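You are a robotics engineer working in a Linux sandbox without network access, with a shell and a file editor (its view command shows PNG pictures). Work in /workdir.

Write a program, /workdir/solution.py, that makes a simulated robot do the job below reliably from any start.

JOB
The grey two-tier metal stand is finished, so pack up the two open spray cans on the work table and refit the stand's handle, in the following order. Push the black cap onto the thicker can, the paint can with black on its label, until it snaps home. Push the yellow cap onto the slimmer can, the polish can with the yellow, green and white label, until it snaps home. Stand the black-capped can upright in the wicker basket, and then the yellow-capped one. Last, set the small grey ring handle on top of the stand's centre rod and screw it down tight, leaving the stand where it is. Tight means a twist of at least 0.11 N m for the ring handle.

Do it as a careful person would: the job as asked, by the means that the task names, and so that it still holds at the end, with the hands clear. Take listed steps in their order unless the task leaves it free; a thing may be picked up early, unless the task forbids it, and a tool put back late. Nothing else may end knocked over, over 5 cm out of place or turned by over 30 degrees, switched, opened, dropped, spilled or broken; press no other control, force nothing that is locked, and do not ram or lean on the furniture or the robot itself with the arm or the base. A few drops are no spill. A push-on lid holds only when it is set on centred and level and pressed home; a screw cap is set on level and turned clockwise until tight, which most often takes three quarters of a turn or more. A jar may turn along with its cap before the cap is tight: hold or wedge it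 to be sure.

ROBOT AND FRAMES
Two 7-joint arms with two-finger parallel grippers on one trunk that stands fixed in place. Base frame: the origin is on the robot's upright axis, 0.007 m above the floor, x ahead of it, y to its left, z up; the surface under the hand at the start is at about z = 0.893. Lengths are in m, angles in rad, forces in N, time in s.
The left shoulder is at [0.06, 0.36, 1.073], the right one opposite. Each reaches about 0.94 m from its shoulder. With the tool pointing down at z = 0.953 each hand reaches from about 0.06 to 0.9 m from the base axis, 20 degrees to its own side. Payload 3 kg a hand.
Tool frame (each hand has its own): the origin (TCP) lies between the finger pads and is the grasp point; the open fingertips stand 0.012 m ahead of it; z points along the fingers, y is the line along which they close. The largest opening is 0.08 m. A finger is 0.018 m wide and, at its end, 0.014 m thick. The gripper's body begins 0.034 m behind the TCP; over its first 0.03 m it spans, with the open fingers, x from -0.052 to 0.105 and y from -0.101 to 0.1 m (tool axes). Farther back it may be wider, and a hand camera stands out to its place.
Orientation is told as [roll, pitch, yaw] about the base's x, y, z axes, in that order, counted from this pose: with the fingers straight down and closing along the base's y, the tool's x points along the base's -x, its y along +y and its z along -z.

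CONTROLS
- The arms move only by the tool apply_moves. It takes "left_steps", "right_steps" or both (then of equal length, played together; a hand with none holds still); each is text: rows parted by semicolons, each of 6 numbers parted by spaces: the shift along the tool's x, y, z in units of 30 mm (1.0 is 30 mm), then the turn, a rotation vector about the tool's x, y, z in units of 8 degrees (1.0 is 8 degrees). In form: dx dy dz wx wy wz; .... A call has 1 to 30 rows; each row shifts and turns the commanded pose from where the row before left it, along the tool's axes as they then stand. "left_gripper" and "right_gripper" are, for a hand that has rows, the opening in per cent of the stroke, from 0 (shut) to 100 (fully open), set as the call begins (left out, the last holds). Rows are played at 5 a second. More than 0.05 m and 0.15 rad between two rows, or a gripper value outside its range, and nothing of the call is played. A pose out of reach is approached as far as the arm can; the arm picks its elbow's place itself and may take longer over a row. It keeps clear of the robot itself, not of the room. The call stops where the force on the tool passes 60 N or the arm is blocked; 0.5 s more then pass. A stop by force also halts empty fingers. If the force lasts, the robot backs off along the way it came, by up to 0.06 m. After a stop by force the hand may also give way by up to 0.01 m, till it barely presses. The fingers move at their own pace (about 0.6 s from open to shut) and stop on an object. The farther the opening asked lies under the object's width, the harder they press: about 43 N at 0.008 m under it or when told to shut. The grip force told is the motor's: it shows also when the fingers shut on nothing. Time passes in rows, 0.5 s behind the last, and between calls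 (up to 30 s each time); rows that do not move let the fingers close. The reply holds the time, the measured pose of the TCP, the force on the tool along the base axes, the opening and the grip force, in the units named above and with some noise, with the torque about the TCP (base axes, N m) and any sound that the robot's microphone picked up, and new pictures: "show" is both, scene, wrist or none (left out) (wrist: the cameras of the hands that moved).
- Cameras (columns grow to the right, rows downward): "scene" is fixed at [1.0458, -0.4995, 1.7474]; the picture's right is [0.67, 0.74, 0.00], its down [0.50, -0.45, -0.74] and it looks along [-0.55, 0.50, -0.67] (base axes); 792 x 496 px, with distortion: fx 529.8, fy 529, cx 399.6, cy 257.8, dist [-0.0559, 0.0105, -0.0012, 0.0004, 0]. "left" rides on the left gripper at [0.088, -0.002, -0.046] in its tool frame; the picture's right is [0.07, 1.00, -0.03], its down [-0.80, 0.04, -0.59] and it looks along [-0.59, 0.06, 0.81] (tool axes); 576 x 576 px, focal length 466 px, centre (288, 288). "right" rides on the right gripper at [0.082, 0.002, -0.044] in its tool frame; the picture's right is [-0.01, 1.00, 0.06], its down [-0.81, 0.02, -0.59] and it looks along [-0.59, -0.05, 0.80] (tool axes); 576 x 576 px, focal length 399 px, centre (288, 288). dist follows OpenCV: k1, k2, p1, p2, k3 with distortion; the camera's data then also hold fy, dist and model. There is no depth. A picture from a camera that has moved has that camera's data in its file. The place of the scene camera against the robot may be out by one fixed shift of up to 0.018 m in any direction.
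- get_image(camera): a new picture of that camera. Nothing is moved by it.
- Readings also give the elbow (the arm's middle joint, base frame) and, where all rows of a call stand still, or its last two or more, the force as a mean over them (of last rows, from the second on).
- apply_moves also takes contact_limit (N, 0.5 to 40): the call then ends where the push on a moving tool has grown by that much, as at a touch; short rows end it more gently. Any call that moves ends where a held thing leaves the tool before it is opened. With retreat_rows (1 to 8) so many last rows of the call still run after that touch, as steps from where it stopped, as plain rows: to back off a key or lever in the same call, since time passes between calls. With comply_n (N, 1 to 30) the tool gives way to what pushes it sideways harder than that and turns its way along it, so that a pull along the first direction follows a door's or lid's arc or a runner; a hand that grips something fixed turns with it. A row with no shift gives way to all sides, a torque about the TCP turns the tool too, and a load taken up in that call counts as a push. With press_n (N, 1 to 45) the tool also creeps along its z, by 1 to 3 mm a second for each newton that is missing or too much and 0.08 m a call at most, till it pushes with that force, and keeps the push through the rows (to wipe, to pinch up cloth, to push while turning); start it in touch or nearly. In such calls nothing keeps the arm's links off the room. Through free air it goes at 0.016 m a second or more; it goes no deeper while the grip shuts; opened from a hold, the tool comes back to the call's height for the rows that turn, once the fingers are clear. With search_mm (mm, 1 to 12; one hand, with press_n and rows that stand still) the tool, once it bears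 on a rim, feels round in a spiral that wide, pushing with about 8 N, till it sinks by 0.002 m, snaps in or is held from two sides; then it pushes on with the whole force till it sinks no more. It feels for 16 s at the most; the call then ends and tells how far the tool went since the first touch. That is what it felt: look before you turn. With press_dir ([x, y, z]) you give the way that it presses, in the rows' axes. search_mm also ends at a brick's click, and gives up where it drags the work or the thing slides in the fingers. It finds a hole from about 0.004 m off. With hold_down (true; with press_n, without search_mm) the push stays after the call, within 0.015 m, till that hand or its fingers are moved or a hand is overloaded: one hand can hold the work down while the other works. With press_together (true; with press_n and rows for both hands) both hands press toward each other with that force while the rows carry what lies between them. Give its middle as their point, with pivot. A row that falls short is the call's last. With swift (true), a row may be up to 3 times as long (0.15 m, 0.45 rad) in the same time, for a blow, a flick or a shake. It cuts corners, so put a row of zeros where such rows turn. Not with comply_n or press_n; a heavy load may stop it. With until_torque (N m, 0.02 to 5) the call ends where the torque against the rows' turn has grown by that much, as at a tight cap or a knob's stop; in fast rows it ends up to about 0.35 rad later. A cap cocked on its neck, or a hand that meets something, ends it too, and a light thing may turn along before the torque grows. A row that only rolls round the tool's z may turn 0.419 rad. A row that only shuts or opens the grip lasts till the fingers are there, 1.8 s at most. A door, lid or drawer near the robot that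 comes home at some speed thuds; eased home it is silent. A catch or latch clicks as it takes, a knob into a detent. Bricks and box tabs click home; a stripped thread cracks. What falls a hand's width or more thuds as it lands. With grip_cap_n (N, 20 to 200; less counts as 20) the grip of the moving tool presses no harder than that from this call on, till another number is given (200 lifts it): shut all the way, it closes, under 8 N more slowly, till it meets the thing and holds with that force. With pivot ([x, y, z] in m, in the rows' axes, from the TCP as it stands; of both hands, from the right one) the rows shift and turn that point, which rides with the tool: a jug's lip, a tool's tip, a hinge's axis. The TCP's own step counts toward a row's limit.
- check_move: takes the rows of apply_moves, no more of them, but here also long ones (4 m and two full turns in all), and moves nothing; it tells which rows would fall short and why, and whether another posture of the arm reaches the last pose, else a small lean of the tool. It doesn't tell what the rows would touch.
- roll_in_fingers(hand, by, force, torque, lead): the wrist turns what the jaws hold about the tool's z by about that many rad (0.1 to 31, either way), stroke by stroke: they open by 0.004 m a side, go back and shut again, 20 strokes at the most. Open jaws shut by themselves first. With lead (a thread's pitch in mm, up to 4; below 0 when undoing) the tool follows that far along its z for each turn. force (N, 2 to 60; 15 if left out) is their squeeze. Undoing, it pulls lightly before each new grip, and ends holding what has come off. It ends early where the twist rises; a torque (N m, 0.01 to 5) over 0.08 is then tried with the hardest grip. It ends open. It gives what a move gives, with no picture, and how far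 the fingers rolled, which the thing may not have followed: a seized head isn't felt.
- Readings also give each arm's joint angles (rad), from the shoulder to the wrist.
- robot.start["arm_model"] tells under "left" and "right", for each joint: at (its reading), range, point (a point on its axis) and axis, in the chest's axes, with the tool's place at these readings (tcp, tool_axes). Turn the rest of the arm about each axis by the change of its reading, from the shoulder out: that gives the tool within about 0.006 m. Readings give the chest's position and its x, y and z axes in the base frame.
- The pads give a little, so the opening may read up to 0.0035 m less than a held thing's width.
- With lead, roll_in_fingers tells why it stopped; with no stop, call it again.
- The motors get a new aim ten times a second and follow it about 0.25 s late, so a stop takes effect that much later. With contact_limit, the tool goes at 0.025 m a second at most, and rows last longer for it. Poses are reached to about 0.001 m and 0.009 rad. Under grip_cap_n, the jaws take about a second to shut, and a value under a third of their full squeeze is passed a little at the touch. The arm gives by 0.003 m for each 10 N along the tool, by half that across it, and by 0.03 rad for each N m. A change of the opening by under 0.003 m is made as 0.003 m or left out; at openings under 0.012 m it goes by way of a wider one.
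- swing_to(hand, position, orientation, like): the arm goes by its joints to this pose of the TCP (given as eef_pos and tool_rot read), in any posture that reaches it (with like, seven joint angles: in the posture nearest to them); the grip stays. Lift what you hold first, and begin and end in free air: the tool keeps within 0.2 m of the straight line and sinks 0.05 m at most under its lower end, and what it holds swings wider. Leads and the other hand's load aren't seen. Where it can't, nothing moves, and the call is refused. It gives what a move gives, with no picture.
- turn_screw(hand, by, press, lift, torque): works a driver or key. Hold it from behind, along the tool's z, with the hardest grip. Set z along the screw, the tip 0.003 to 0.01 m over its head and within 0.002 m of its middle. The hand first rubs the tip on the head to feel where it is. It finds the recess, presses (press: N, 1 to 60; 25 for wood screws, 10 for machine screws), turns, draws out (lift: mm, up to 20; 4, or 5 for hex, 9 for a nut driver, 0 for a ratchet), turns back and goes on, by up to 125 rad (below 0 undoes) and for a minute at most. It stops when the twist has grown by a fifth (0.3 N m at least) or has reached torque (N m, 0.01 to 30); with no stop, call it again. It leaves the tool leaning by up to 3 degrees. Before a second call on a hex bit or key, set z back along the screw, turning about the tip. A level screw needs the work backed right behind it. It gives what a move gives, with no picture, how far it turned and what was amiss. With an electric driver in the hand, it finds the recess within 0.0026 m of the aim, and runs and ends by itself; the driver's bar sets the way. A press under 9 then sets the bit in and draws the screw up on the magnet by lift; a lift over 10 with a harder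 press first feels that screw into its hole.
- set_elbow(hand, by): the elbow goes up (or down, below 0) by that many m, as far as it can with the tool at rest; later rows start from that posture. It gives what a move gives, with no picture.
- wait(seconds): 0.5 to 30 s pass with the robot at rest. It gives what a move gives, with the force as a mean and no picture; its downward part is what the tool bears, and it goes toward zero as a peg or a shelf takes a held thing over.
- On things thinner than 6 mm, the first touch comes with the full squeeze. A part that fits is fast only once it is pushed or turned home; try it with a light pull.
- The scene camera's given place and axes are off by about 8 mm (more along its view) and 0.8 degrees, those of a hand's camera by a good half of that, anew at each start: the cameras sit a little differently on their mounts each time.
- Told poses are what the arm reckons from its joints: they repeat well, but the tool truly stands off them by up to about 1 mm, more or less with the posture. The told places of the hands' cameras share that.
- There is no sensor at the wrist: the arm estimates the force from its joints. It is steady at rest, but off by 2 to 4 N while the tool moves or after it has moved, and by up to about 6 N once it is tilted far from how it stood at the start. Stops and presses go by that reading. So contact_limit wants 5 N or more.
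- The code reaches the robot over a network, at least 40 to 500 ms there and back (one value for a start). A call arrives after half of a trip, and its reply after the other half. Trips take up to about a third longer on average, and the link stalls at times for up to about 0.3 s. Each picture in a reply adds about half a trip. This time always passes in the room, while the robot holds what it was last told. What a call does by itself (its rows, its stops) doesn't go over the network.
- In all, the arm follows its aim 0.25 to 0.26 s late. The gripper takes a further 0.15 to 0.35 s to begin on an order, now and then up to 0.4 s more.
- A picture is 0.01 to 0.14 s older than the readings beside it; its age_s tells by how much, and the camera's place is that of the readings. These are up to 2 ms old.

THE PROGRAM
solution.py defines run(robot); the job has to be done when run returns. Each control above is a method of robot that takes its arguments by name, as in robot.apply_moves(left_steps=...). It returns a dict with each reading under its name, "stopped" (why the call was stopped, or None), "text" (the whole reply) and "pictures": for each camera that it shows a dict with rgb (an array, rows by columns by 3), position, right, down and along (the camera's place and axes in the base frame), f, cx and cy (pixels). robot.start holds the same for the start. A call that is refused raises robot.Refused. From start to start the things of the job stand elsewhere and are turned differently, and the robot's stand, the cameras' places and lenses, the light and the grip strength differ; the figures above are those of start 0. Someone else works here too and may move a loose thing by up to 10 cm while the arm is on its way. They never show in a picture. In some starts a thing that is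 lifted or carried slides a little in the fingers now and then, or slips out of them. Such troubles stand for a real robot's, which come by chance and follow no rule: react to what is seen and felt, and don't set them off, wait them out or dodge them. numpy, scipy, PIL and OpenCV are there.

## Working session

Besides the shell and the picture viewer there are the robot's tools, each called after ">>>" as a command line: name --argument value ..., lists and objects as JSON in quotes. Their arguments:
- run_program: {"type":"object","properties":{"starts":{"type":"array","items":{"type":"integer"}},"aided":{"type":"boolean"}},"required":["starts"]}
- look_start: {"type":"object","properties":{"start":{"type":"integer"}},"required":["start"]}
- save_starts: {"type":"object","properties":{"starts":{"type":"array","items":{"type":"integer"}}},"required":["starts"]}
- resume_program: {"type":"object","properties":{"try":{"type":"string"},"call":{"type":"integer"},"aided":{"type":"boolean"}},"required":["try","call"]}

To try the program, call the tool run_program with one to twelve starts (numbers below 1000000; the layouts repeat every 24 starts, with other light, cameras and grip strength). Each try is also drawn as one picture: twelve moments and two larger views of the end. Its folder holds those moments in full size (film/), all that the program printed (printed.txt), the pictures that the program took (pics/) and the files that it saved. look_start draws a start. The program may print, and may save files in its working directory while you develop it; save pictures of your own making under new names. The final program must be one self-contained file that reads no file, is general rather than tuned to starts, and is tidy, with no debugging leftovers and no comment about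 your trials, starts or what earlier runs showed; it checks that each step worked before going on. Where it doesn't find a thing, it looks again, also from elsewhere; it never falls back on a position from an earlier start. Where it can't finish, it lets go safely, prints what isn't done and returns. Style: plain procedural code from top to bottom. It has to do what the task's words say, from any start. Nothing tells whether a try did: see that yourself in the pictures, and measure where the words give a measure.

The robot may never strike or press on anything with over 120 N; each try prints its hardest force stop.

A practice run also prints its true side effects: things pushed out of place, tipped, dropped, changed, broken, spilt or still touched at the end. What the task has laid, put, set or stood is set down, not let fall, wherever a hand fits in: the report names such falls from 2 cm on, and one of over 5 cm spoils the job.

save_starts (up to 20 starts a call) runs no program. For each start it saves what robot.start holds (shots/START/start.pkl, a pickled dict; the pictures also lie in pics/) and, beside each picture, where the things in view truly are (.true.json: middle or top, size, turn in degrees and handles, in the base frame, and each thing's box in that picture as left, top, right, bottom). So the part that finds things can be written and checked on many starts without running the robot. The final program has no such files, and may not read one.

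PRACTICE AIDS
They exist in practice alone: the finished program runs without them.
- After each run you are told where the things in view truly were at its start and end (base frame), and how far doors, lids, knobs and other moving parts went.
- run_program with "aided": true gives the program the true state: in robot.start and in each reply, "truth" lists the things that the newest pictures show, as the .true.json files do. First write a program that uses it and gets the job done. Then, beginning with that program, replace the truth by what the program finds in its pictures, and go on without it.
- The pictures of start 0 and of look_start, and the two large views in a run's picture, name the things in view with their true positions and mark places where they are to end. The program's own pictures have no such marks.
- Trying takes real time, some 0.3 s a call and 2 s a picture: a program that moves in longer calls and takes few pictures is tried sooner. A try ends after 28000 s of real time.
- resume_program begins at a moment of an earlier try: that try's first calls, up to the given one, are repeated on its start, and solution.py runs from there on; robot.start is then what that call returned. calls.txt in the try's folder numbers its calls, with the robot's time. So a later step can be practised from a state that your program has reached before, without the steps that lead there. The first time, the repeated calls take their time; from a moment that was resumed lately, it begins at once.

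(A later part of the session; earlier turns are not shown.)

```bash
cd /workdir && cat parts/60_handle.py
```

```text
# ---------------------------------------------------------------- taking and setting down

WIDE_OPEN = 0.08
LOOSE = ("black can", "yellow can", "black capped can", "yellow capped can", "black cap", "yellow cap")


def axis_grips(thing, tilts, share=0.5, beyond=0.0):
    """How a can or cap lies in a hand that leans from its axis by each of these angles (degrees).

    The fingers hold it as near to this share of its height as they can, and this far at most beyond where it is
    best held. Tilts that the palm forbids are left out.
    """
    alone, grips = make_thing(thing["name"], np.zeros(3), scale=thing["scale"]), []
    heights = np.arange(SHAPES[thing["name"]]["grip"] + beyond, 0.0115, -0.002) * thing["scale"][2]
    spots = list(itertools.product(heights, np.arange(0, 0.0065, 0.001)))
    spots.sort(key=lambda spot: abs(spot[0] - share * size_of(thing, "height")) + 4 * spot[1])
    for tilt in np.radians(tilts):
        axes = oriented([0, -tilt, 0], 0.0)
        poses = [backed((UP * height, axes), back) for height, back in spots]
        clear = distance_to(alone, placed(PALM, poses)[..., :3]).min(axis=1) > 0.002
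        if clear.any():
            grips.append(dict(in_frame(alone, poses[clear.argmax()]), opening=WIDE_OPEN,
                              width=2 * size_of(thing, "radius")))
    return grips


def side_grips(can):
    """The grips on a capped can that keep the wrist highest.

    The pads hold the body, since a cap is easily levered off, and if it can be well below the cap's edge.
    """
    shape = SHAPES[can["name"]]
    return [dict(grip, cost=cost) for lower, cost in ((0.014, 0.0), (0.005, 0.5), (0.0, 1.5))
            for grip in axis_grips(can, range(-66, -91, -2), (shape["grip"] - lower) / shape["height"])[:1]]


def spun(thing, count=36):
    """A round thing in the poses that look the same."""
    return [dict(thing, axes=thing["axes"] @ turn(UP * 2 * np.pi * k / count)) for k in range(count)]


def spun_like(thing, other):
    return dict(thing, axes=frame(thing["axes"][:, 2], other["axes"][:, 0]))


def over(at, place):
    """The tool's pose from which a load is lowered to a place."""
    return shifted(at, UP * place.get("hover", 0.02))


def ways_to_hold(hand, grip, places, things):
    """Costs, poses and places, cheapest first, at which the open hand fits round a thing."""
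    poses = [tool_for(grip, place) for place in places]
    reached = [k for k in np.flatnonzero(arm_shape(hand, poses)[2] > 0) if poses[k][1][2, 2] < 0.1] if poses else []
    if not reached:
        return []
    poses, places = [poses[k] for k in reached], [places[k] for k in reached]
    near = [step for at, place in zip(poses, places) for step in (at, backed(at, 0.04), backed(at, 0.08), over(at, place))]
    room = margins(hand, near, hand_balls(grip["opening"]), things, False)
    gaps, spares = np.reshape(room, (2, -1, 4)).min(axis=2)
    costs = effort(hand, poses) + np.interp(gaps, (0.005, 0.014, 0.03), (1.3, 0.4, 0))
    costs += [place.get("cost", 0.0) for place in places]
    return [(costs[k], poses[k], places[k]) for k in np.argsort(costs) if gaps[k] > 0.005 and spares[k] > 0]


def carrying_costs(hand, starts, ways):
    """The cost of each way to hold a load when coming from each start.

    A long turn tips the load of a leaning tool, and the wrist can't twist from far on one side to far on the other.
    """
    both = (starts, [way[1] for way in ways])
    turns = np.abs(np.subtract.outer(*[[lean_and_spin(hand, *at)[1] for at in poses] for poses in both]))
    twists = np.abs(np.subtract.outer(*[arm_shape(hand, poses)[1][0] for poses in both]))
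    lean = np.linalg.norm(lean_and_spin(hand, *starts[0])[0])
    tipped = 2 * lean ** 2 * (turns > LEVEL_TURN - 0.05)
    return [way[0] for way in ways] + 0.1 * turns + tipped + 4 * np.maximum(twists - 2.6, 0)


def grip_plans(grips, starts, goals, hands=HANDS, gone=(), met=()):
    """Ways to take a thing so that it can be brought to one of the goals, cheapest first.

    Things that will be gone by then are in nobody's way, nor are those that the load is to meet at its goal.
    """
    plans = []
    for grip, hand in itertools.product(grips, hands):
        picks = ways_to_hold(hand, grip, starts, all_but(grip["name"], *gone))
        ways = ways_to_hold(hand, grip, goals if picks else [], all_but(grip["name"], *gone, *met))
        if ways:
            later = carrying_costs(hand, [pick[1] for pick in picks], ways).min(axis=1) + grip.get("cost", 0.0)
            some = [{"cost": cost + more, "hand": hand, "grip": grip, "pose": at, "places": goals}
                    for (cost, at, _), more in zip(picks, later)]
            plans += sorted(some, key=lambda plan: plan["cost"])[:3]
    return sorted(plans, key=lambda plan: plan["cost"])


def free_spots(thing, reach=0.72, count=6):
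    """Places on the bare table near a thing and within this reach of the right shoulder, best first.

    They have room round them and, if it can be, lie off the right arm's way to the other cans.
    """
    spots = level_grid((near_edge() + 0.05, -0.4), (0.85, 0.2), 0.02, WORLD["table"]).reshape(-1, 3)
    spots = spots[np.linalg.norm(spots[:, None] - WORLD["bare"], axis=2).min(axis=1) < 0.04]
    room, in_the_way = np.full(len(spots), 0.14), np.zeros(len(spots))
    for other in all_but(thing["name"]):
        for height in (0.0, 0.08, 0.13):
            room = np.minimum(room, distance_to(other, spots + UP * height) + 0.03 * (size_of(other, "height") < 0.07))
        if "can" in other["name"]:
            wrist = other["position"] + 0.2 * heading(bearing(shoulder("right") - other["position"]))
            in_the_way += np.maximum(0.16 - np.linalg.norm(spots - wrist, axis=1), 0)
    stretch = np.maximum(np.linalg.norm((spots - shoulder("right"))[:, :2], axis=1) - reach, 0)
    chosen = []
    for k in np.argsort(2 * stretch + in_the_way + 0.3 * np.linalg.norm(spots - thing["position"], axis=1) - room):
        if room[k] > 0.075 and all(np.linalg.norm(spots[k] - spot) > 0.07 for spot in chosen):
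            chosen.append(spots[k])
    return chosen[:count]


def let_go(hand, opening=WIDE_OPEN, distance=0.08):
    """Open the hand and draw it back; what it held is taken to stay where it is."""
    if hand in STATE["held"]:
        remember(held_thing(hand))
        del STATE["held"][hand]
    set_fingers(hand, opening)
    move(hand, backed(pose(hand), 0.02), step=0.005)
    move(hand, backed(pose(hand), distance - 0.02), step=0.015)


def take(name, plans):
    """Take and lift a thing by the first plan that can be reached, after a last look at it; gives the hand."""
    if not plans:
        raise RuntimeError("no hand can get at the %s" % name)
    hand = plans[0]["hand"]
    plans = [plan for plan in plans if plan["hand"] == hand]
    park(other_hand(hand))
    if read(hand, "width") < WIDE_OPEN - 0.005:
        set_fingers(hand, WIDE_OPEN)
    plan = plans[travel(hand, [[backed(plan["pose"], 0.085), plan["pose"]] for plan in plans])]
    at, grip = tool_for(in_frame(known(name), plan["pose"]), confirm(name, look(hand))), plan["grip"]
    go(hand, backed(at, 0.07), step=0.01, **{hand + "_gripper": 100 * grip["opening"] / WIDE_OPEN})
    stopped = move(hand, at, step=0.01, contact_limit=8)["stopped"]
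    width = 0.0 if stopped and np.linalg.norm(pose(hand)[0] - at[0]) > 0.003 else set_fingers(hand, 0.0)
    if not -0.01 < width - grip["width"] < 0.004 or width < 0.003:
        STATE["missed"].append((hand, at))
        let_go(hand, grip["opening"])
        lose(name)
        raise RuntimeError("the fingers did not close on the %s as they should" % name)
    del WORLD["things"][name]
    STATE["held"][hand] = dict(grip, width=width)
    go(hand, shifted(at, UP * 0.014 + 0.004 * heading(bearing(shoulder(hand) - at[0]))), step=0.005)
    return hand


def fit_load(hand, views, reaches, widest):
    """The load fitted in the tool's frame, and whether it has plainly slid down or swung, by up to an angle."""
    views = [in_frame(unhidden(view, held_thing(hand)), pose(hand)) for view in views]
    held, down = STATE["held"][hand], unit(-UP @ pose(hand)[1] * [1, 0, 1])
    stayed = fit_outline(held, views, SLIDE + RISE, reaches)
    moved = fit_best([from_frame(held, (down * slid, turn([0, swing, 0])))
                      for slid in np.arange(0, max(slack(hand), 0.01), 0.003)
                      for swing in sorted(np.linspace(-widest, widest, 15), key=abs)],
                     views, SLIDE + RISE + SWING, reaches)
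    plain = backing(moved, 1) > 0.45 and moved["support"].sum() > stayed["support"].sum() + 0.15
    return moved if plain else stayed, plain


def measure_load(hand, views):
    """See whether a can or cap has moved in the fingers; its distance from the other hand's camera is not trusted."""
    held, at, view = STATE["held"][hand], pose(hand), next(view for view in views if view["hand"] != hand)
    seen, moved = fit_load(hand, views, (0.007, 0.005, 0.004, 0.004), 0.24 if "can" in held["name"] else 0.1)
    if moved:
        swung = from_frame(held, (np.zeros(3), seen["axes"] @ held["axes"].T))
        down, sight = unit(-UP @ at[1] * [1, 0, 1]), in_frame(view, at)["position"] - middle_of(seen)
        slid = np.linalg.lstsq(np.column_stack([down, sight]), seen["position"] - swung["position"], rcond=None)[0][0]
        STATE["held"][hand] = dict(swung, position=swung["position"] + max(slid, 0) * down)
    return held_thing(hand)


def touch_down(hand, at, leeway):
    """Lower the hand gently till it meets something; tells whether it did so within leeway of this pose.

    With a load it may also stop higher up, as far as that can have slid down in the fingers.
    """
    for _ in range(3):
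        stopped = None
        if pose(hand)[0][2] > at[0][2] + 0.016:
            stopped = move(hand, shifted(at, UP * 0.012), step=0.01, contact_limit=6)["stopped"]
        stopped = stopped or move(hand, shifted(at, -UP * (leeway + 0.005)), step=0.002, contact_limit=6)["stopped"]
        check_load(hand)
        if "blocked" in (stopped or ""):
            STATE["missed"].append((hand, at))
            return False
        if not stopped or pose(hand)[0][2] < at[0][2] + 0.004 or read(hand, "contact_force")[2] > 5:
            break
    return bool(stopped) and -leeway < pose(hand)[0][2] - at[0][2] < max(leeway, slack(hand))


def hover(hand, places, *besides):
    """Carry the load over the handiest of the places; gives the tool's pose for that place."""
    ways = ways_to_hold(hand, STATE["held"][hand], places, all_but(*besides))
    if not ways:
        raise RuntimeError("there is no room for the %s" % STATE["held"][hand]["name"])
    ways = [ways[k] for k in np.argsort(carrying_costs(hand, [pose(hand)], ways)[0])]
    return ways[travel(hand, [[over(at, place), at] for _, at, place in ways])][1]


def lower_and_let_go(hand):
    """Set the load on whatever is under it; it has to be looked for after that."""
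    name, (position, axes) = STATE["held"][hand]["name"], pose(hand)
    move(hand, (np.append(position[:2], WORLD["table"] + 0.012), axes), step=0.005, contact_limit=6)
    let_go(hand)
    lose(name)


def set_down(hand, places):
    """Set the load on the table at one of these places, let go, and see that it stays."""
    name, opening = STATE["held"][hand]["name"], STATE["held"][hand]["opening"]
    at = hover(hand, places)
    goal = from_frame(STATE["held"][hand], at)
    if not touch_down(hand, at, 0.015):
        rise(hand, 0.005)
        lower_and_let_go(hand)
        raise RuntimeError("the %s did not come to rest where it should" % name)
    let_go(hand, opening)
    settled = toppled(goal, middle_of(goal), np.arccos(posture(goal)), bearing(goal["axes"][:, 2]))
    remember(goal if name == "ring" else settled)
    confirm(name, look(hand))


def resting_places(thing, spots, lean, directions=9):
    """Groups of like poses in which a thing rests on one of the spots, on an end or leaning by this angle."""
    directions, spins = (directions, 2) if np.sin(lean) > 0.1 else (1, 36)
    return [spun(dict(toppled(thing, spot, lean, 2 * np.pi * k / directions), cost=0.3 * rank + 2 * abs(np.sin(2 * lean))),
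                 spins) for rank, spot in enumerate(spots) for k in range(directions)]


def upright_places(thing, spots):
    return sum(resting_places(thing, spots, 0.0), [])


def posture(thing):
    """1 for a thing that stands upright, 0 if it lies on its side, -1 if it stands on its head."""
    return round(thing["axes"][2, 2])


def any_grips(thing):
    """Grips by which to move a thing aside. One that has fallen may be held anywhere along it, and trail."""
    if posture(thing) < 1:
        tilts = [side * tilt for side in (-1, 1) for tilt in (45, 60, 120, 135, 150)] + [180]
        grips = axis_grips(thing, tilts, 0.5, 0.05 * ("capped" in thing["name"]))
        shares = (0.12, 0.3, 0.48, 0.68) if "can" in thing["name"] else (0.5,)
        grips += [grip for share in shares for grip in axis_grips(thing, (-90, 90), share)]
        return [dict(grip, cost=20 * np.linalg.norm(middle_of(grip))) for grip in grips]
    tilts = (-90, -82, -75, -68, -60, -45, -30, 0, 30, 45, 60)
    if "capped" in thing["name"]:
        return side_grips(thing) + [dict(grip, cost=4.0) for grip in axis_grips(thing, tilts[4:], 0.88, 0.05)]
    return axis_grips(thing, tilts, 0.72 if "can" in thing["name"] else 0.5)


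def ways_to_move(name):
    thing = known(name)
    return grip_plans(any_grips(thing), spun(thing), spun(thing))


def cheap(plans, limit):
    return bool(plans) and plans[0]["cost"] < limit


def helpful_move(names, planner, limit=np.inf):
    """Plans to move one of these things to a free spot that leaves the planner a cheap way."""
    for thing in [WORLD["things"][name] for name in names if name in WORLD["things"] and ways_to_move(name)]:
        spots, good = free_spots(thing, count=8 if posture(thing) else 3), []
        for ways in resting_places(thing, spots, np.arccos(posture(thing))):
            remember(ways[0])
            plans = planner() if len(good) < 12 else []
            if cheap(plans, limit):
                good.append([dict(way, cost=way["cost"] + 0.5 * plans[0]["cost"]) for way in ways])
        remember(thing)
        plans = grip_plans(any_grips(thing), spun(thing), sum(good, []))
        if plans:
            return plans
    return []


def make_room(planner, name, limit=np.inf):
    """The planner's plans for a step with the named thing; if none is cheap, that or another thing is moved first."""
    neighbours = [other for other in LOOSE if other != name]
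    for _ in range(2):
        plans = planner()
        moves = [] if cheap(plans, limit) else helpful_move([name] + neighbours, planner, limit)
        if not cheap(plans, limit) and not moves and not ways_to_move(name):
            moves = helpful_move(neighbours, lambda: ways_to_move(name))
        if not moves:
            return plans
        set_down(take(moves[0]["grip"]["name"], moves), moves[0]["places"])
    return planner()


def righting_plans(name):
    """Plans to stand a fallen can up or to tip a cap from its head onto its side."""
    thing = known(name)
    spots = free_spots(thing, count=3)
    if name.endswith("cap"):
        grips = axis_grips(thing, (-160, -150, 120, 128, 135))
        places = [way for lean in np.radians((90, 100, 110)) for way in sum(resting_places(thing, spots, lean, 18), [])]
    else:
        grips = [dict(grip, cost=5 * abs(share - 0.48)) for share in (0.48, 0.35, 0.68)
                 for grip in axis_grips(thing, (-90, -80, 80, 90), share)]
        places = upright_places(thing, spots)
    return grip_plans(grips, spun(thing), places)


def turn_up(name, wanted=1):
    """Find a can or cap, and turn it up till it has this posture."""
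    for _ in range(3):
        if posture(known(name)) >= wanted:
            return
        plans = make_room(lambda: righting_plans(name), name, 4.0)
        set_down(take(name, plans), plans[0]["places"])
    raise RuntimeError("the %s does not stay as it is set down" % name)
```

```bash
cd /workdir && cat parts/70_cans.py
```

```text
# ---------------------------------------------------------------- the cans

def seated_cap(colour):
    """The cap as it sits on its can."""
    can = known(colour + " can")
    rise_to_seat = SHAPES[colour + " capped can"]["height"] - SHAPES[colour + " cap"]["height"]
    return dict(make_thing(colour + " cap", to_base(can, UP * rise_to_seat), can["axes"], can["scale"]), hover=0.07)


def capping_plans(colour):
    """Plans to bring the cap over its can; one that lies on its side is turned upright on the way."""
    cap = known(colour + " cap")
    tilts = (0, 15, 30, -30, -45, -60) if posture(cap) else (-105, -90, -75, -60, -45, 45, 60, 75, 90, 105)
    return grip_plans(axis_grips(cap, tilts, 0.45), spun(cap), spun(seated_cap(colour)), met=(colour + " can",))


def packing_plans(can, gone=()):
    return grip_plans(side_grips(can), spun(can), basket_places(can), ("right",), gone)


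def handy_plans(colour):
    """The plans for capping, provided that the capped can will then be easy to bring into the basket."""
    plans, can = capping_plans(colour), dict(known(colour + " can"), name=colour + " capped can")
    gone = (colour + " can", "black cap", "yellow cap", "black capped can")
    return plans if cheap(plans, 2.2) and (floor_rise(can["position"]) or cheap(packing_plans(can, gone), 3.8)) else []


def fetch_cap(colour):
    """Take the cap, first bringing its can or something in the way to a better place if need be; gives the hand."""
    turn_up(colour + " can")
    turn_up(colour + " cap", 0)
    plans = make_room(lambda: handy_plans(colour), colour + " can")
    return take(colour + " cap", plans or make_room(lambda: capping_plans(colour), colour + " cap"))


def set_cap_on(colour):
    """Set the cap loosely on its can."""
    hand = holder(colour + " cap") or fetch_cap(colour)
    hover(hand, spun(seated_cap(colour)), colour + " can")
    views = watch(hand, seated_cap(colour)["position"], (0.3, 0.38, 0.46, 0.56), (0.3, 0.6))
    measure_load(hand, views)
    confirm(colour + " can", views)
    at = tool_for(STATE["held"][hand], spun_like(seated_cap(colour), held_thing(hand)))
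    go(hand, shifted(at, UP * 0.04), step=0.01)
    if not touch_down(hand, at, 0.007):
        rise(hand, 0.06)
        raise RuntimeError("the %s cap did not go onto its can" % colour)
    del STATE["held"][hand]
    let_go(hand)
    remember(dict(WORLD["things"].pop(colour + " can"), name=colour + " capped can"))
    confirm(colour + " capped can", look(hand))


def press(hand, force, rows, **options):
    return play({hand: rows}, press_n=force, press_dir=(-UP @ pose(hand)[1]).tolist(), **options)


def fingertip_grips(can):
    """How a capped can lies under shut fingers whose lowest edge rests on the middle of its cap."""
    alone, grips = make_thing(can["name"], np.zeros(3), scale=can["scale"]), []
    for tilt in np.radians((0, 15, 30, -30, -45, -60)):
        axes = oriented([0, -tilt, 0], 0.0)
        tip = np.array([0.007 * np.sign(tilt), 0, 0.012])
        grips.append(dict(in_frame(alone, (UP * size_of(can, "height") - axes @ tip, axes)), opening=0.0))
    return grips


def snap_cap(colour):
    """Push on the cap with shut fingers till it snaps home."""
    turn_up(colour + " capped can")
    can = known(colour + " capped can")
    plans = [(cost + np.linalg.norm(pose(hand)[0] - at[0]), hand, at) for hand in HANDS for grip in fingertip_grips(can)
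             for cost, at, _ in ways_to_hold(hand, grip, spun(can), all_but(can["name"]))[:3]]
    if not plans:
        raise RuntimeError("no hand can get at the %s cap" % colour)
    plans.sort(key=lambda plan: plan[0])
    hand = plans[0][1]
    ways = [at for _, side, at in plans if side == hand]
    if margins(hand, ways[:1], hand_balls(0.0), [])[0][0] < 0.06:
        park(other_hand(hand))
    set_fingers(hand, 0.0)
    at = ways[travel(hand, [[shifted(at, UP * 0.02), at] for at in ways])]
    touched = touch_down(hand, at, 0.01)
    for force in (25, 45):
        if touched and colour + " cap" not in STATE["done"]:
            press(hand, force, still(10))
    if touched and colour + " cap" not in STATE["done"]:
        move(hand, shifted(pose(hand), -UP * 0.002), step=0.0005)
    move(hand, shifted(pose(hand), UP * 0.045), step=0.005)
    set_fingers(hand, WIDE_OPEN)
    if colour + " cap" not in STATE["done"]:
        lose(can["name"])
        raise RuntimeError("the %s cap did not snap home" % colour)


def cap_can(colour):
    if not any(colour + " capped can" in WORLD[kind] for kind in ("things", "lost")):
        set_cap_on(colour)
    if colour + " cap" not in STATE["done"]:
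        snap_cap(colour)


def basket_places(can):
    """How a can may be set on the basket's floor, if need be leaning a little to keep the wrist off the rim.

    A basket that is propped on something keeps its seat if it is loaded on the diagonal through its lowest corner.
    """
    basket, radius, places = known("basket"), size_of(can, "radius"), []
    free, slope = BASKET_CORE * basket["scale"][:2] - radius, basket["axes"][2, :2]
    shares = [share for share in (-0.85, -0.6, -0.3, 0.3, 0.6, 0.85)
              if "yellow" in can["name"] or (abs(share) > 0.5 and share * slope[0] < 0.025)]
    for along, across in itertools.product(shares, (-0.7, -0.35, 0.0, 0.35, 0.7)):
        foot = basket["position"] + basket["axes"] @ np.append(free * [along, across], 0.008)
        off_diagonal = abs(np.sign(slope) @ [along, -across])
        cost = 0.2 * abs(across) + 2 * slope[0] * along + 20 * np.linalg.norm(slope) * off_diagonal
        if all(distance_to(thing, foot + UP * 0.05) > radius + 0.03 for thing in all_but("basket", can["name"])):
            places += [dict(way, position=foot + UP * lean * radius, axes=way["axes"] @ turn([0, -lean, 0]),
                            cost=cost + 7 * lean, hover=0.1)
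                       for way in spun(dict(can, axes=basket["axes"]), 24) for lean in (0.0, 0.05, 0.1)]
    return [place for place in places if place["axes"][2, 2] > np.cos(0.16)]


def confirm_basket(view):
    """Give up the step if a view shows much wicker beside the basket, unless that has proved a false alarm before."""
    basket = known("basket")
    view, corner = unhidden(view, basket), BASKET_CORE + 0.045
    wicker = view["tones"][..., 3] * view["open"]
    cover(view, to_base(basket, block((*-corner, 0), (*corner, SHAPES["basket"]["height"]), (2, 2, 2))[:, :3]))
    if np.sum(wicker * view["open"]) > 0.1 * wicker.sum() + 500 and not basket.get("doubted"):
        basket["doubted"] = True
        raise RuntimeError("the basket is not where it should be")


def set_in_basket(colour):
    name, hand = colour + " capped can", "right"
    if not known("basket").get("fresh"):
        measure_basket()
    known("basket")["fresh"] = False
    take(name, make_room(lambda: packing_plans(known(name)), name, 4.8))
    goal = from_frame(STATE["held"][hand], hover(hand, basket_places(STATE["held"][hand])))
    if colour + " cap" not in STATE["done"]:
        raise RuntimeError("the %s cap has come loose" % colour)
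    view = watch(hand, middle_of(held_thing(hand)), (0.42, 0.5, 0.58, 0.66), (0.4, 0.7))[0]
    can = measure_load(hand, [view])
    confirm_basket(view)
    touched = touch_down(hand, tool_for(STATE["held"][hand], spun_like(goal, can)), 0.015)
    if touched and held_thing(hand)["position"][2] > goal["position"][2] + 0.015:
        measure_load(hand, look("left"))
    if not touched or held_thing(hand)["position"][2] > goal["position"][2] + 0.015:
        rise(hand, 0.1)
        raise RuntimeError("the %s did not come to stand on the basket's floor" % name)
    let_go(hand)
    remember(dict(goal, axes=known("basket")["axes"]))
    rise(hand, 0.12)


def stands_in_basket(can):
    return floor_rise(can["position"]) and can["axes"][2, 2] > 0.97


def check_basket():
    """See which cans stand upright in the basket."""
    views = measure_basket()
    for colour in ("black", "yellow"):
        name = colour + " capped can"
        STATE["done"].discard(colour + " can")
        if name in WORLD["things"] and floor_rise(known(name)["position"]):
            lose(name)
            seek(name, views, around(WORLD["lost"][name]["position"], 0.12))
            if stands_in_basket(known(name)):
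                STATE["done"].add(colour + " can")


def pack_can(colour):
    name = colour + " capped can"
    turn_up(name)
    if not stands_in_basket(known(name)):
        set_in_basket(colour)
    check_basket()
    if colour + " can" not in STATE["done"]:
        raise RuntimeError("the %s does not stand in the basket" % name)
```

```bash
cd /workdir && cat parts/40_move.py parts/90_job.py
```

```text
# ---------------------------------------------------------------- moving

def act(control, **arguments):
    """Call one of the robot's controls, and note from its sounds whether a cap has snapped on or popped off."""
    STATE["reading"] = getattr(STATE["robot"], control)(**arguments)
    sounds = re.findall("snap|pop", " ".join(re.findall("heard:(.*)", STATE["reading"]["text"])))
    if sounds:
        tool = pose("left" if "left_steps" in arguments else arguments.get("hand", "right"))[0]
        things = [*WORLD["things"].values(), *WORLD["lost"].values(), *map(held_thing, STATE["held"])]
        can = min(things, key=lambda thing: np.linalg.norm(middle_of(thing) - tool) + 9 * ("can" not in thing["name"]))
        part = {can["name"].split()[0] + " cap"}
        STATE["done"] = STATE["done"] | part if sounds[-1] == "snap" else STATE["done"] - part
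    return STATE["reading"]


def row_between(start, end):
    return np.append((end[0] - start[0]) @ start[1] / 0.03, turn_between(start[1], end[1]) @ start[1] / np.radians(8))


def poses_through(hand, stops, step, sweep):
    """The hand's way from where it is through these poses, in steps."""
    poses = [pose(hand)]
    for stop in stops:
        poses += between(hand, poses[-1], stop, step, sweep)
    return poses


def rows_through(hand, stops, step, sweep):
    poses = poses_through(hand, stops, step, sweep)
    return [row_between(start, end) for start, end in zip(poses, poses[1:])]


def still(count):
    return [np.zeros(6)] * count


def play(rows, **options):
    """Play rows for one or both hands, in as many calls as it takes, up to the first stop."""
    length = max(len(some) for some in rows.values())
    for first in range(0, length, 30):
        steps = {hand + "_steps": "; ".join(" ".join("%.5f" % value for value in row)
                                            for row in (some + still(length - len(some)))[first:first + 30])
                 for hand, some in rows.items()}
        if act("apply_moves", **steps, **options)["stopped"]:
            break
    return STATE["reading"]


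def move(hand, *stops, step=0.035, sweep=0.13, **options):
    return play({hand: rows_through(hand, stops, step, sweep)}, **options)


def shifted(at, shift):
    return at[0] + shift, at[1]


def backed(at, distance):
    return shifted(at, -distance * at[1][:, 2])


def set_fingers(hand, opening):
    """Open or shut the fingers and wait for them; gives the opening that they reach."""
    play({hand: still(1)}, **{hand + "_gripper": min(100.0, 100 * opening / 0.08)})
    return read(hand, "width")


def in_frame(thing, at):
    """A thing as it lies in a frame with this pose."""
    return dict(thing, position=(thing["position"] - at[0]) @ at[1], axes=at[1].T @ thing["axes"])


def from_frame(thing, at):
    return dict(thing, position=at[0] + at[1] @ thing["position"], axes=at[1] @ thing["axes"])


def tool_for(held, goal):
    """The tool's pose that brings a thing, as it lies in the hand, to the pose of goal."""
    axes = goal["axes"] @ held["axes"].T
    return goal["position"] - axes @ held["position"], axes


def holder(name):
    return next((hand for hand, load in STATE["held"].items() if load["name"] == name), None)


def held_thing(hand):
    return from_frame(STATE["held"][hand], pose(hand))


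def loaded_hand(hand):
    load = [thing_balls(STATE["held"][hand])] if hand in STATE["held"] else []
    return np.vstack([hand_balls(read(hand, "width"))] + load)


def slack(hand):
    """How far the hand's load could slide down and still be held."""
    return thing_balls(held_thing(hand))[:, 2].max() - pose(hand)[0][2] if hand in STATE["held"] else 0.0


def check_load(hand):
    """Give up the step if what the hand held is gone."""
    if hand in STATE["held"]:
        if STATE["reading"]["stopped"]:
            act("wait", seconds=0.5)
        if read(hand, "width") < 0.5 * STATE["held"][hand]["width"]:
            thing = held_thing(hand)
            del STATE["held"][hand]
            WORLD["lost"][thing["name"]] = thing
            set_fingers(hand, thing["opening"])
            raise RuntimeError("the %s slipped out of the fingers" % thing["name"])


def go(hand, *stops, **options):
    """Move through free air, and give up the step unless the hand arrives with its load."""
    stopped = move(hand, *stops, **options)["stopped"]
    for side in HANDS:
        check_load(side)
    position, axes = pose(hand)
    if stopped or np.linalg.norm(position - stops[-1][0]) > 0.012 or np.sum(axes * stops[-1][1]) < 1 + 2 * np.cos(0.08):
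        STATE["missed"].append((hand, stops[-1]))
        raise RuntimeError("the %s hand did not reach its place" % hand)


def in_reach(hand, stops):
    """Whether the arm itself says that it can follow these poses."""
    rows = rows_through(hand, stops, 0.3, 0.5)
    text = "; ".join(" ".join("%.5f" % value for value in row) for row in rows[:30])
    return "fall short" not in STATE["robot"].check_move(**{hand + "_steps": text})["text"]


def raise_elbow(hand):
    """Bring the elbow back up if it has drifted to one side."""
    if np.linalg.norm(read(hand, "elbow") - arm_shape(hand, [pose(hand)])[0][0, :2, :3].mean(axis=0)) > 0.06:
        act("set_elbow", hand=hand, by=0.1)


def go_by_stages(hand, stops, step):
    """Go through these poses, with halts to raise the elbow wherever it could drift against something."""
    poses, first = poses_through(hand, stops, step, 0.12), 1
    sideways = heading(bearing(stops[-1][0] - shoulder(hand)) + np.pi / 2)
    elbows = np.hstack([arm_shape(hand, poses, UP + side * sideways)[0][:, :2] for side in (-1.5, -0.7, 0.7, 1.5)])
    for halt in range(6, len(poses) - 2, 5):
        if ball_gaps(elbows[halt:halt + 7]).min() < 0.03:
            go(hand, *poses[first:halt], step=step + 0.005, sweep=0.14)
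            raise_elbow(hand)
            first = halt
    go(hand, *poses[first:], step=step + 0.005, sweep=0.14)


def check_posture(hand, poses):
    """Give up the step unless the arm, as it has come to stand or with its elbow raised, is clear at these poses."""
    for room in (0.015, 0.005, 0.0):
        balls = arm_as_it_is(hand, poses)
        if ball_gaps(balls).min() > max(np.linalg.norm(wrist_place(hand) - balls[0, 3, :3]) - 0.06, room):
            return
        act("set_elbow", hand=hand, by=0.1)
    STATE["missed"].append((hand, poses[-1]))
    raise RuntimeError("the %s arm has got into an awkward posture" % hand)


def rise(hand, height):
    """Go straight up by this much, or as far as the arm and the things over the hand allow."""
    poses = [shifted(pose(hand), UP * part) for part in np.linspace(0, height, 12)]
    gaps, spares = margins(hand, poses, loaded_hand(hand), all_but())
    free = np.logical_and.accumulate((gaps > min(gaps[0] - 0.002, 0.01)) & (spares >= min(spares[0], 0)))
    move(hand, poses[free.sum() - 1], step=0.015)
    check_load(hand)


def travel(hand, choices):
    """Go round all obstacles to the first of the choices that can be reached, and tell which it was.

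    A choice is a list of poses: the hand goes to the first, and must be able to go on through the rest.
    A hand that finds no way goes up a little, to where it has more room for the next try.
    """
    room, step = (max(0.035, slack(hand)), 0.03) if hand in STATE["held"] else (0.06, 0.04)
    raise_elbow(hand)
    for index, poses in enumerate(choices[:8]):
        stops = route(hand, pose(hand), poses[0], loaded_hand(hand), room)
        if stops and in_reach(hand, stops + poses[1:]):
            go_by_stages(hand, stops, step)
            if len(poses) > 1:
                check_posture(hand, poses)
            return index
    STATE["missed"] += [(hand, poses[0]) for poses in choices[:1]]
    if choices and pose(hand)[0][2] < WORLD["table"] + 0.35:
        rise(hand, 0.03 if hand in STATE["held"] else 0.12)
    raise RuntimeError("the %s hand finds no free way" % hand)


# ---------------------------------------------------------------- the job

def put_aside(hand):
    """Set what the hand holds on a free spot of the table."""
    load = held_thing(hand)
    spots = free_spots(dict(load, position=np.append(load["position"][:2], WORLD["table"])), count=3)
    if load["name"] == "ring":
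        flat = [flat_ring(spot, angle) for spot in spots for angle in np.arange(0, 6.2, np.pi / 8)]
        on_hub = [dict(ring, position=ring["position"] + UP * 0.04, axes=ring["axes"] @ turn([0, 1.3, 0]), cost=3.0)
                  for ring in flat]
        set_down(hand, flat + on_hub)
    else:
        otherwise = [dict(place, cost=place["cost"] + 3) for lean in (np.pi / 2, np.arccos(0.9999 * load["axes"][2, 2]))
                     for place in sum(resting_places(load, spots, lean, 18), []) if lean > 0.3]
        set_down(hand, upright_places(load, spots) + otherwise)


def let_go_safely():
    """Set down what the hands still hold, if need be right where they are, and bring them clear."""
    for hand in HANDS:
        for step in (put_aside, lower_and_let_go, park):
            if hand in STATE["held"] or step is park:
                try:
                    step(hand)
                except (RuntimeError, LookupError, STATE["robot"].Refused) as trouble:
                    print("While clearing the %s hand: %s." % (hand, trouble))


# The parts of the job in their order: name, what it asks, and the step that does it with its arguments.
JOB = [("look", "find the things on the table", first_look),
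       ("black cap", "push the black cap onto the paint can", cap_can, "black"),
       ("yellow cap", "push the yellow cap onto the polish can", cap_can, "yellow"),
       ("black can", "stand the black-capped can in the basket", pack_can, "black"),
       ("yellow can", "stand the yellow-capped can in the basket", pack_can, "yellow"),
       ("ring", "set the ring handle on the stand's rod", set_ring_on),
       ("tight", "screw the ring handle down tight", screw_ring)]


def parts_left():
    return [part for part in JOB if part[0] not in STATE["done"]]


def clear_hands(part):
    """Put aside what the hands hold. A cap or the pinched ring that this part needs is kept for two more tries."""
    for hand, load in list(STATE["held"].items()):
        load["kept"] = load.get("kept", 0) + 1
        needed = load["name"] == part and (part.endswith("cap") or load["opening"] == PINCH_OPENING)
        if load["kept"] > 5:
            lower_and_let_go(hand)
        elif load["kept"] > 2 or not needed:
            put_aside(hand)


def run(robot):
    STATE.update(robot=robot, reading=robot.start)
    STATE["model"] = {hand: {key: np.array(value) for key, value in robot.start["arm_model"][hand].items()}
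                      for hand in HANDS}
    tries = []
    while parts_left() and tries.count(parts_left()[0]) < 16:
        tries.append(parts_left()[0])
        name, _, step, *arguments = tries[-1]
        try:
            clear_hands(name)
            step(*arguments)
        except (RuntimeError, robot.Refused) as trouble:
            print("Trying again, since %s." % trouble)
        except (LookupError, ValueError) as trouble:
            print("Giving up, since %s." % trouble)
            break
    let_go_safely()
    for part in parts_left():
        print("Not done: %s." % part[1])
```

```bash
cd /workdir && cat parts/30_find.py
```

```text
# ---------------------------------------------------------------- finding things

WORK_AREA = np.array([[0.28, -0.85], [1.15, 0.6]])


def edge_maps(view, weights, slack):
    """For eight directions, how well each pixel lies within slack pixels of an edge that stands out."""
    tones = view["tones"] * weights
    dx, dy = (cv2.Sobel(tones, cv2.CV_32F, k, 1 - k, scale=0.125) for k in (1, 0))
    xx, xy, yy = (np.einsum("ijk,ijk->ij", a, b) for a, b in ((dx, dx), (dx, dy), (dy, dy)))
    slopes = [np.sqrt(np.abs(xx * c * c + 2 * xy * c * s + yy * s * s))
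              for c, s, _ in (heading(k * np.pi / 8).tolist() for k in range(8))]
    maps = [cv2.dilate(edge_strength(blur(slopes[k] - slopes[k - 4], 0.8)), disc(slack)) for k in range(8)]
    clutter = cv2.blur(sum(maps) / 8, (31, 31))
    return [(strength - clutter) * view["open"] for strength in maps]


def tile_scores(guess, view, maps, tile):
    """How well the guess's outline meets the view's edges at each spot of a small tile of the table."""
    middle = tile.mean(axis=(0, 1))
    placed = dict(guess, position=guess["position"] + middle)
    points, _, normals = whole_outline(placed, view)
    some = np.linspace(0, len(points) - 1, 56).astype(int)
    facing = np.round(np.arctan2(normals[some, 1], normals[some, 0]) * 8 / np.pi).astype(int) % 8
    local = ((to_base(placed, points[some]) - view["position"]) @ view["axes"]).astype(np.float32)
    local = local[:, None, None] + ((tile - middle) @ view["axes"]).astype(np.float32)
    pixels = local[..., :2] * (view["f"] / np.maximum(local[..., 2:], 0.02)) + view["centre"].astype(np.float32)
    return sum(sample(maps[k], pixels[facing == k]).sum(axis=0) for k in np.unique(facing)) / len(some)


def floor_rise(points):
    """How far the basket's floor lies above the table at these points; zero outside the basket."""
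    basket = WORLD["things"].get("basket")
    if not basket:
        return 0 * points[..., 0]
    floor, normal = to_base(basket, UP * 0.008), basket["axes"][:, 2]
    offsets = (points - floor) * [1, 1, 0]
    inside = np.all(np.abs(offsets @ basket["axes"] / basket["scale"])[..., :2] < BASKET_CORE + 0.03, axis=-1)
    return inside * np.maximum(floor[2] - offsets @ normal / normal[2] - WORLD["table"], 0.004)


def scan(guesses, views, areas, count, step):
    """Slide the guesses over areas of the table; for each area, the few places where one meets the most edges."""
    grids = [level_grid(area[0], area[1], step, 0.0) for area in areas]
    grids = [grid + floor_rise(grid)[..., None] * UP for grid in grids]
    scores = [np.zeros((len(guesses), len(views)) + grid.shape[:2], np.float32) for grid in grids]
    middle = middle_of(guesses[0]) * UP
    for v, view in enumerate(views):
        maps = None
        for grid, score in zip(grids, scores):
            for row, column in np.ndindex(*(-(-side // 30) for side in grid.shape[:2])):
                cells = np.s_[30 * row:30 * row + 30, 30 * column:30 * column + 30]
                if not sample(view["open"], project(view, grid[cells][::3, ::3] + middle)).any():
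                    continue
                if maps is None:
                    slack = 0.6 * step * view["f"] / max((view["position"] - middle)[2], 0.15)
                    maps = edge_maps(view, tone_weights(guesses[0]), int(max(slack, 1)))
                for g, guess in enumerate(guesses):
                    score[g, v][cells] = tile_scores(guess, view, maps, grid[cells])
    found = []
    for grid, score in zip(grids, scores):
        score = np.sort(score, axis=1)[:, -4:].mean(axis=1)
        best = score.max(axis=0)
        peaks = np.argwhere((best == ndimage.maximum_filter(best, 11)) & (best > 0.02))
        for row, column in sorted(peaks, key=lambda cell: -best[tuple(cell)])[:count]:
            guess = guesses[score[:, row, column].argmax()]
            found.append(dict(guess, position=guess["position"] + grid[row, column]))
    return found


def around(position, distance):
    return position[:2] + np.array([[-distance], [distance]])


def has_colour(tones, colour):
    bright, warm, green, _ = np.moveaxis(tones, -1, 0)
    if colour == "yellow":
        return (warm > 0.45) & (green > 0.17)
    return (bright < -0.35) & (warm < np.minimum(-0.57 * bright, 0.4))


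def colour_share(thing, views):
    """How much of the thing's telling band has its colour, in the views that show it best."""
    if "colour" not in SHAPES[thing["name"]]:
        return 1.0
    colour, low, high = SHAPES[thing["name"]]["colour"]
    shares = [0.0]
    for view in views:
        towards = bearing((view["position"] - thing["position"]) @ thing["axes"])
        band = [heading(towards + angle) * (SHAPES[thing["name"]]["radius"] - 0.001) + UP * height
                for angle in np.linspace(-1, 1, 7) for height in np.linspace(low, high, 4)]
        pixels = project(view, to_base(thing, np.array(band)))
        seen = sample(view["open"], pixels) > 0.99
        if seen.mean() > 0.3:
            shares.append(has_colour(sample(view["tones"], pixels), colour)[seen].mean())
    return np.mean(sorted(shares)[-((len(shares) + 2) // 3):])


def merit(thing, views):
    """How surely a fitted thing is what it is taken for, from 0 to 1."""
    edges, likely_size = backing(thing, min(3, (len(views) + 1) // 2)), np.all(np.abs(thing["scale"] - 1) < 0.16)
    return edges * min(1.0, 0.2 + 1.2 * colour_share(thing, views)) * likely_size


def flat_ring(place, direction):
    """The ring as it lies on the table, its thick hub raising that side a little."""
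    hub = unit(heading(direction) + 0.087 * UP)
    return make_thing("ring", [place[0], place[1], WORLD["table"] + 0.0055], frame(UP - hub[2] * hub, hub))


def toppled(thing, place, lean, direction):
    """A can or cap on the table with its middle over a place, leaning by an angle toward a direction."""
    axes, half = turn(UP * direction) @ turn([0, lean, 0]), size_of(thing, "height") / 2
    height = WORLD["table"] + half * abs(np.cos(lean)) + size_of(thing, "radius") * np.sin(lean)
    return dict(thing, position=np.append(place[:2], height) - half * axes[:, 2], axes=axes)


def flipped(thing):
    return dict(thing, position=2 * middle_of(thing) - thing["position"], axes=thing["axes"] * [1, -1, -1])


def sureness(cap, view):
    """Above zero if a view bears out which end of the cap is open: that end is dark, and has a sharp rim."""
    radius, height = SHAPES[cap["name"]]["radius"], SHAPES[cap["name"]]["height"]
    eye = (view["position"] - middle_of(cap)) @ cap["axes"]
    end = UP * height * (eye[2] > 0)
    near = np.array([heading(bearing(eye) + angle) * radius for angle in np.linspace(-0.8, 0.8, 11)])
    face, wall, rim = (project(view, to_base(cap, np.array(points))) for points in (
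        [end + near * share for share in np.linspace(-0.7, 0.7, 6)],
        [near + UP * height * share for share in (0.25, 0.5, 0.75)], end + near))
    reach = 0.005 * view["f"] / np.linalg.norm(eye)
    across = rim + np.arange(-reach, reach, 0.5)[:, None, None] * unit(face[0, 5] - rim[5])
    hidden = min(sample(view["open"], pixels).min() for pixels in (face, wall, across)) < 0.99
    if hidden or not 0.25 < abs(unit(eye)[2]) < 0.96:
        return 0.0
    face, wall, across = (sample(view["tones"], pixels)[..., 0] for pixels in (face, wall, across))
    drop = np.median((across[:-4] - across[4:]).max(axis=0))
    return np.sign(eye[2]) * np.clip(np.median(face) - np.median(wall) - 1.5 * drop + 0.75, -0.6, 0.6)


def hub_likeness(ring, view):
    """How plainly a view shows a hub where this ring has it: edges, and the wire's colour within them only."""
    _, pixels, normals, share = outline(dict(ring, name="hub"), view)
    if share < 0.9:
        return 0.0
    loop = to_base(ring, RING_RADIUS * np.array([heading(angle) for angle in np.arange(0, 6.2, 0.2)]))
    wire, middle = np.median(sample(view["tones"], project(view, loop)), axis=0), pixels.mean(axis=0)
    tones = sample(view["tones"], middle + np.multiply.outer([0.5, 1.4], pixels - middle))
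    within, beyond = np.minimum(np.linalg.norm((tones - wire) * tone_weights(ring), axis=2), 0.4).mean(axis=1)
    reach = max(2.0, 0.0015 * view["f"] / np.linalg.norm(ring["position"] - view["position"]))
    gap, strength = nearest_edges(view, tone_weights(ring), pixels, normals, reach)
    return np.mean(strength * (np.abs(gap) < 0.65 * reach)) + 2 * (beyond - within)


def hub_found(ring, views):
    """The lying ring, turned if the views show its hub much more plainly elsewhere."""
    rings = [ring] + [flat_ring(ring["position"], angle) for angle in np.arange(0, 6.28, 0.05)]
    scores = [sum(hub_likeness(one, view) for view in views) for one in rings]
    plainer = scores[0] and max(scores) > 1.2 * scores[0] + 0.25
    return dict(ring, axes=rings[np.argmax(scores)]["axes"]) if plainer else ring


def right_way_round(thing, views):
    """A thing turned the way that the views speak for; a cap's open end is weighed with the earlier views too."""
    if thing["name"] == "ring":
        return hub_found(thing, views)
    sure = thing.get("sure", 0.2) + sum(sureness(thing, view) for view in views if thing["name"].endswith("cap"))
    return dict(thing if sure >= 0 else flipped(thing), sure=min(abs(sure), 1.0))


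def best_first(candidates, views):
    rated = [dict(thing, merit=merit(thing, views)) for thing in candidates if has_room(thing)]
    return sorted(rated, key=lambda thing: -thing["merit"])


def find_standing(name, views, area=WORK_AREA, scale=None):
    """Candidates for a thing in its usual way of standing or lying, best first."""
    guess = make_thing(name, UP * WORLD["table"], scale=1.0 if scale is None else scale)
    guesses, variants, free = [guess], [guess], SLIDE
    if name == "ring":
        variants, free = [flat_ring((0, 0), angle) for angle in np.arange(0, 6.2, 0.13)], SLIDE + SPIN
        guesses = variants[:1]
    elif scale is None:
        variants, free = [dict(guess, scale=size * np.ones(3)) for size in np.arange(0.9, 1.11, 0.02)], SLIDE + SIZE
    elif "can" in name and "basket" in WORLD["things"]:
        guesses = variants = [guess, dict(guess, axes=WORLD["things"]["basket"]["axes"])]
    places = [around(rough["position"], 0.015) for rough in scan(guesses, views, [area], 5, 0.004)]
    return best_first([fit_outline(fine, views, free + RISE + TILT) if floor_rise(fine["position"]) else
                       fit_outline(fine, views, free, (0.003, 0.003, 0.002, 0.002))
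                       for fine in scan(variants, views, places, 1, 0.0015)], views)


def along_axis(thing):
    """The thing and, unless it stands on an end, copies of it that are shifted along its axis."""
    reach = size_of(thing, "height") / 4 if abs(thing["axes"][2, 2]) < 0.999 else 0.001
    return [dict(thing, position=thing["position"] + side * shift * thing["axes"][:, 2])
            for shift in np.arange(0, reach, 0.005) for side in (-1, 1)][1:]


def find_fallen(thing, views, area):
    """Candidates for a can or cap that lies on its side, or a cap that stands on its head, best first."""
    height = size_of(thing, "height")
    guesses = [toppled(thing, (0, 0), np.pi / 2, angle) for angle in np.arange(0, np.pi, min(0.2, 0.016 / height))]
    if thing["name"].endswith("cap"):
        guesses.append(toppled(thing, (0, 0), np.pi, 0.0))
    found = []
    for rough in scan(guesses, views, [area], 5, 0.005):
        rough = fit_outline(rough, views, SLIDE + SPIN, (0.008, 0.006, 0.004))
        found += [fit_best(along_axis(way), views, SLIDE + SPIN, (0.005, 0.003, 0.002, 0.002))
                  for way in (rough, flipped(rough))]
    return best_first(found, views)


def colour_peaks(colour, views, area, count):
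    """The places over an area of the table where the views agree best on a cap-sized patch of this colour."""
    grid = np.array([level_grid(area[0], area[1], 0.007, WORLD["table"] + z) for z in np.arange(0.025, 0.25, 0.007)])
    votes, seen = 0.0, 0.0
    for view in views:
        patches, pixels = has_colour(view["tones"], colour) * view["open"], project(view, grid)
        votes += sample((blur(patches, 0.05 * view["f"]) - 0.7 * blur(patches, 0.13 * view["f"])) * view["open"], pixels)
        seen += sample(view["open"], pixels)
    votes /= np.maximum(seen, len(views) - 0.5)
    peaks = np.argwhere((votes == ndimage.maximum_filter(votes, 9)) & (votes > 0.15))
    return [grid[tuple(cell)] for cell in sorted(peaks, key=lambda cell: -votes[tuple(cell)])[:count]]


def find_leaning(can, views, area):
    """Candidates for a capped can that leans on something, best first."""
    colour, low, _ = SHAPES[can["name"]]["colour"]
    length, found = (low + 0.012) * can["scale"][2], []
    leans = [turn(lean) for lean in level_grid((-1.7, -1.7), (1.7, 1.7), 0.09, 0.0).reshape(-1, 3) if lean @ lean < 2.9]
    for peak in colour_peaks(colour, views, area, 4):
        guesses = [dict(can, position=peak - length * axes[:, 2], axes=axes) for axes in leans]
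        guesses = [guess for guess in guesses if abs(clearance(guess)) < 0.025]
        if guesses:
            rough = fit_best(guesses, views, SLIDE + RISE + TILT + SPIN, (0.012, 0.01, 0.008, 0.006, 0.004))
            found.append(fit_best(along_axis(rough), views, SLIDE + RISE + TILT + SPIN, (0.005, 0.003, 0.002, 0.002)))
    return best_first([thing for thing in found if abs(clearance(thing)) < 0.012], views)


def clearance(can):
    """How high the lowest edge of a can's foot is over the table or the basket's floor."""
    edge = can["position"][2] - size_of(can, "radius") * np.linalg.norm(can["axes"][:2, 2])
    return edge - WORLD["table"] - floor_rise(can["position"])


def has_room(thing):
    """Whether a candidate stands clear of the things that are known to be there."""
    return all(distance_to(other, middle_of(thing)) > 0.005 for other in all_but(thing["name"]))


def find_basket(views):
    """The basket with its size and tilt, from where the views agree on wicker; None if they show none."""
    step = 0.005
    grid = level_grid((0.2, -1.0), (1.2, 0.4), step, WORLD["table"] + 0.11)
    pixels = [project(view, grid) for view in views]
    seen = np.array([sample(view["open"], spots) for view, spots in zip(views, pixels)])
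    wicker = np.array([sample(view["tones"], spots)[..., 3] for view, spots in zip(views, pixels)])
    labels, count = ndimage.label((wicker * seen).sum(axis=0) > 0.6 * seen.sum(axis=0) + 0.2)
    if not count:
        return None
    cells = grid[labels == 1 + np.argmax(np.bincount(labels.ravel())[1:])][:, :2]
    middle, sides, degrees = cv2.minAreaRect(cells.astype(np.float32))
    if min(sides) < 0.12:
        return None
    along = np.radians(degrees) + np.pi / 2 * (sides[1] > sides[0])
    size = [np.clip(max(sides) / 0.36, 0.9, 1.1), np.clip(min(sides) / 0.245, 0.9, 1.1), 1.0]
    return fit_basket(make_thing("basket", [*middle, WORLD["table"]], frame(UP, heading(along)), size), views, SIDES)


def fit_basket(basket, views, sides):
    """Fit the basket's rim; its depth then follows from its lowest corner resting on the table."""
    basket = fit_outline(basket, views, SLIDE + SPIN + sides, (0.05, 0.04, 0.03))
    basket = fit_outline(basket, views, SLIDE + RISE + TILT + SPIN + sides, (0.03, 0.025, 0.02, 0.015, 0.01, 0.008))
    normal, rim = basket["axes"][:, 2], to_base(basket, UP * SHAPES["basket"]["height"])
    foot = WORLD["table"] + np.abs(basket["axes"][2, :2]) @ (BASKET_CORE + 0.01)
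    depth = (rim[2] - foot) / normal[2]
    return dict(basket, position=rim - depth * normal, merit=backing(basket, (len(views) + 3) // 4),
                scale=np.append(basket["scale"][:2], depth / SHAPES["basket"]["height"]))
```

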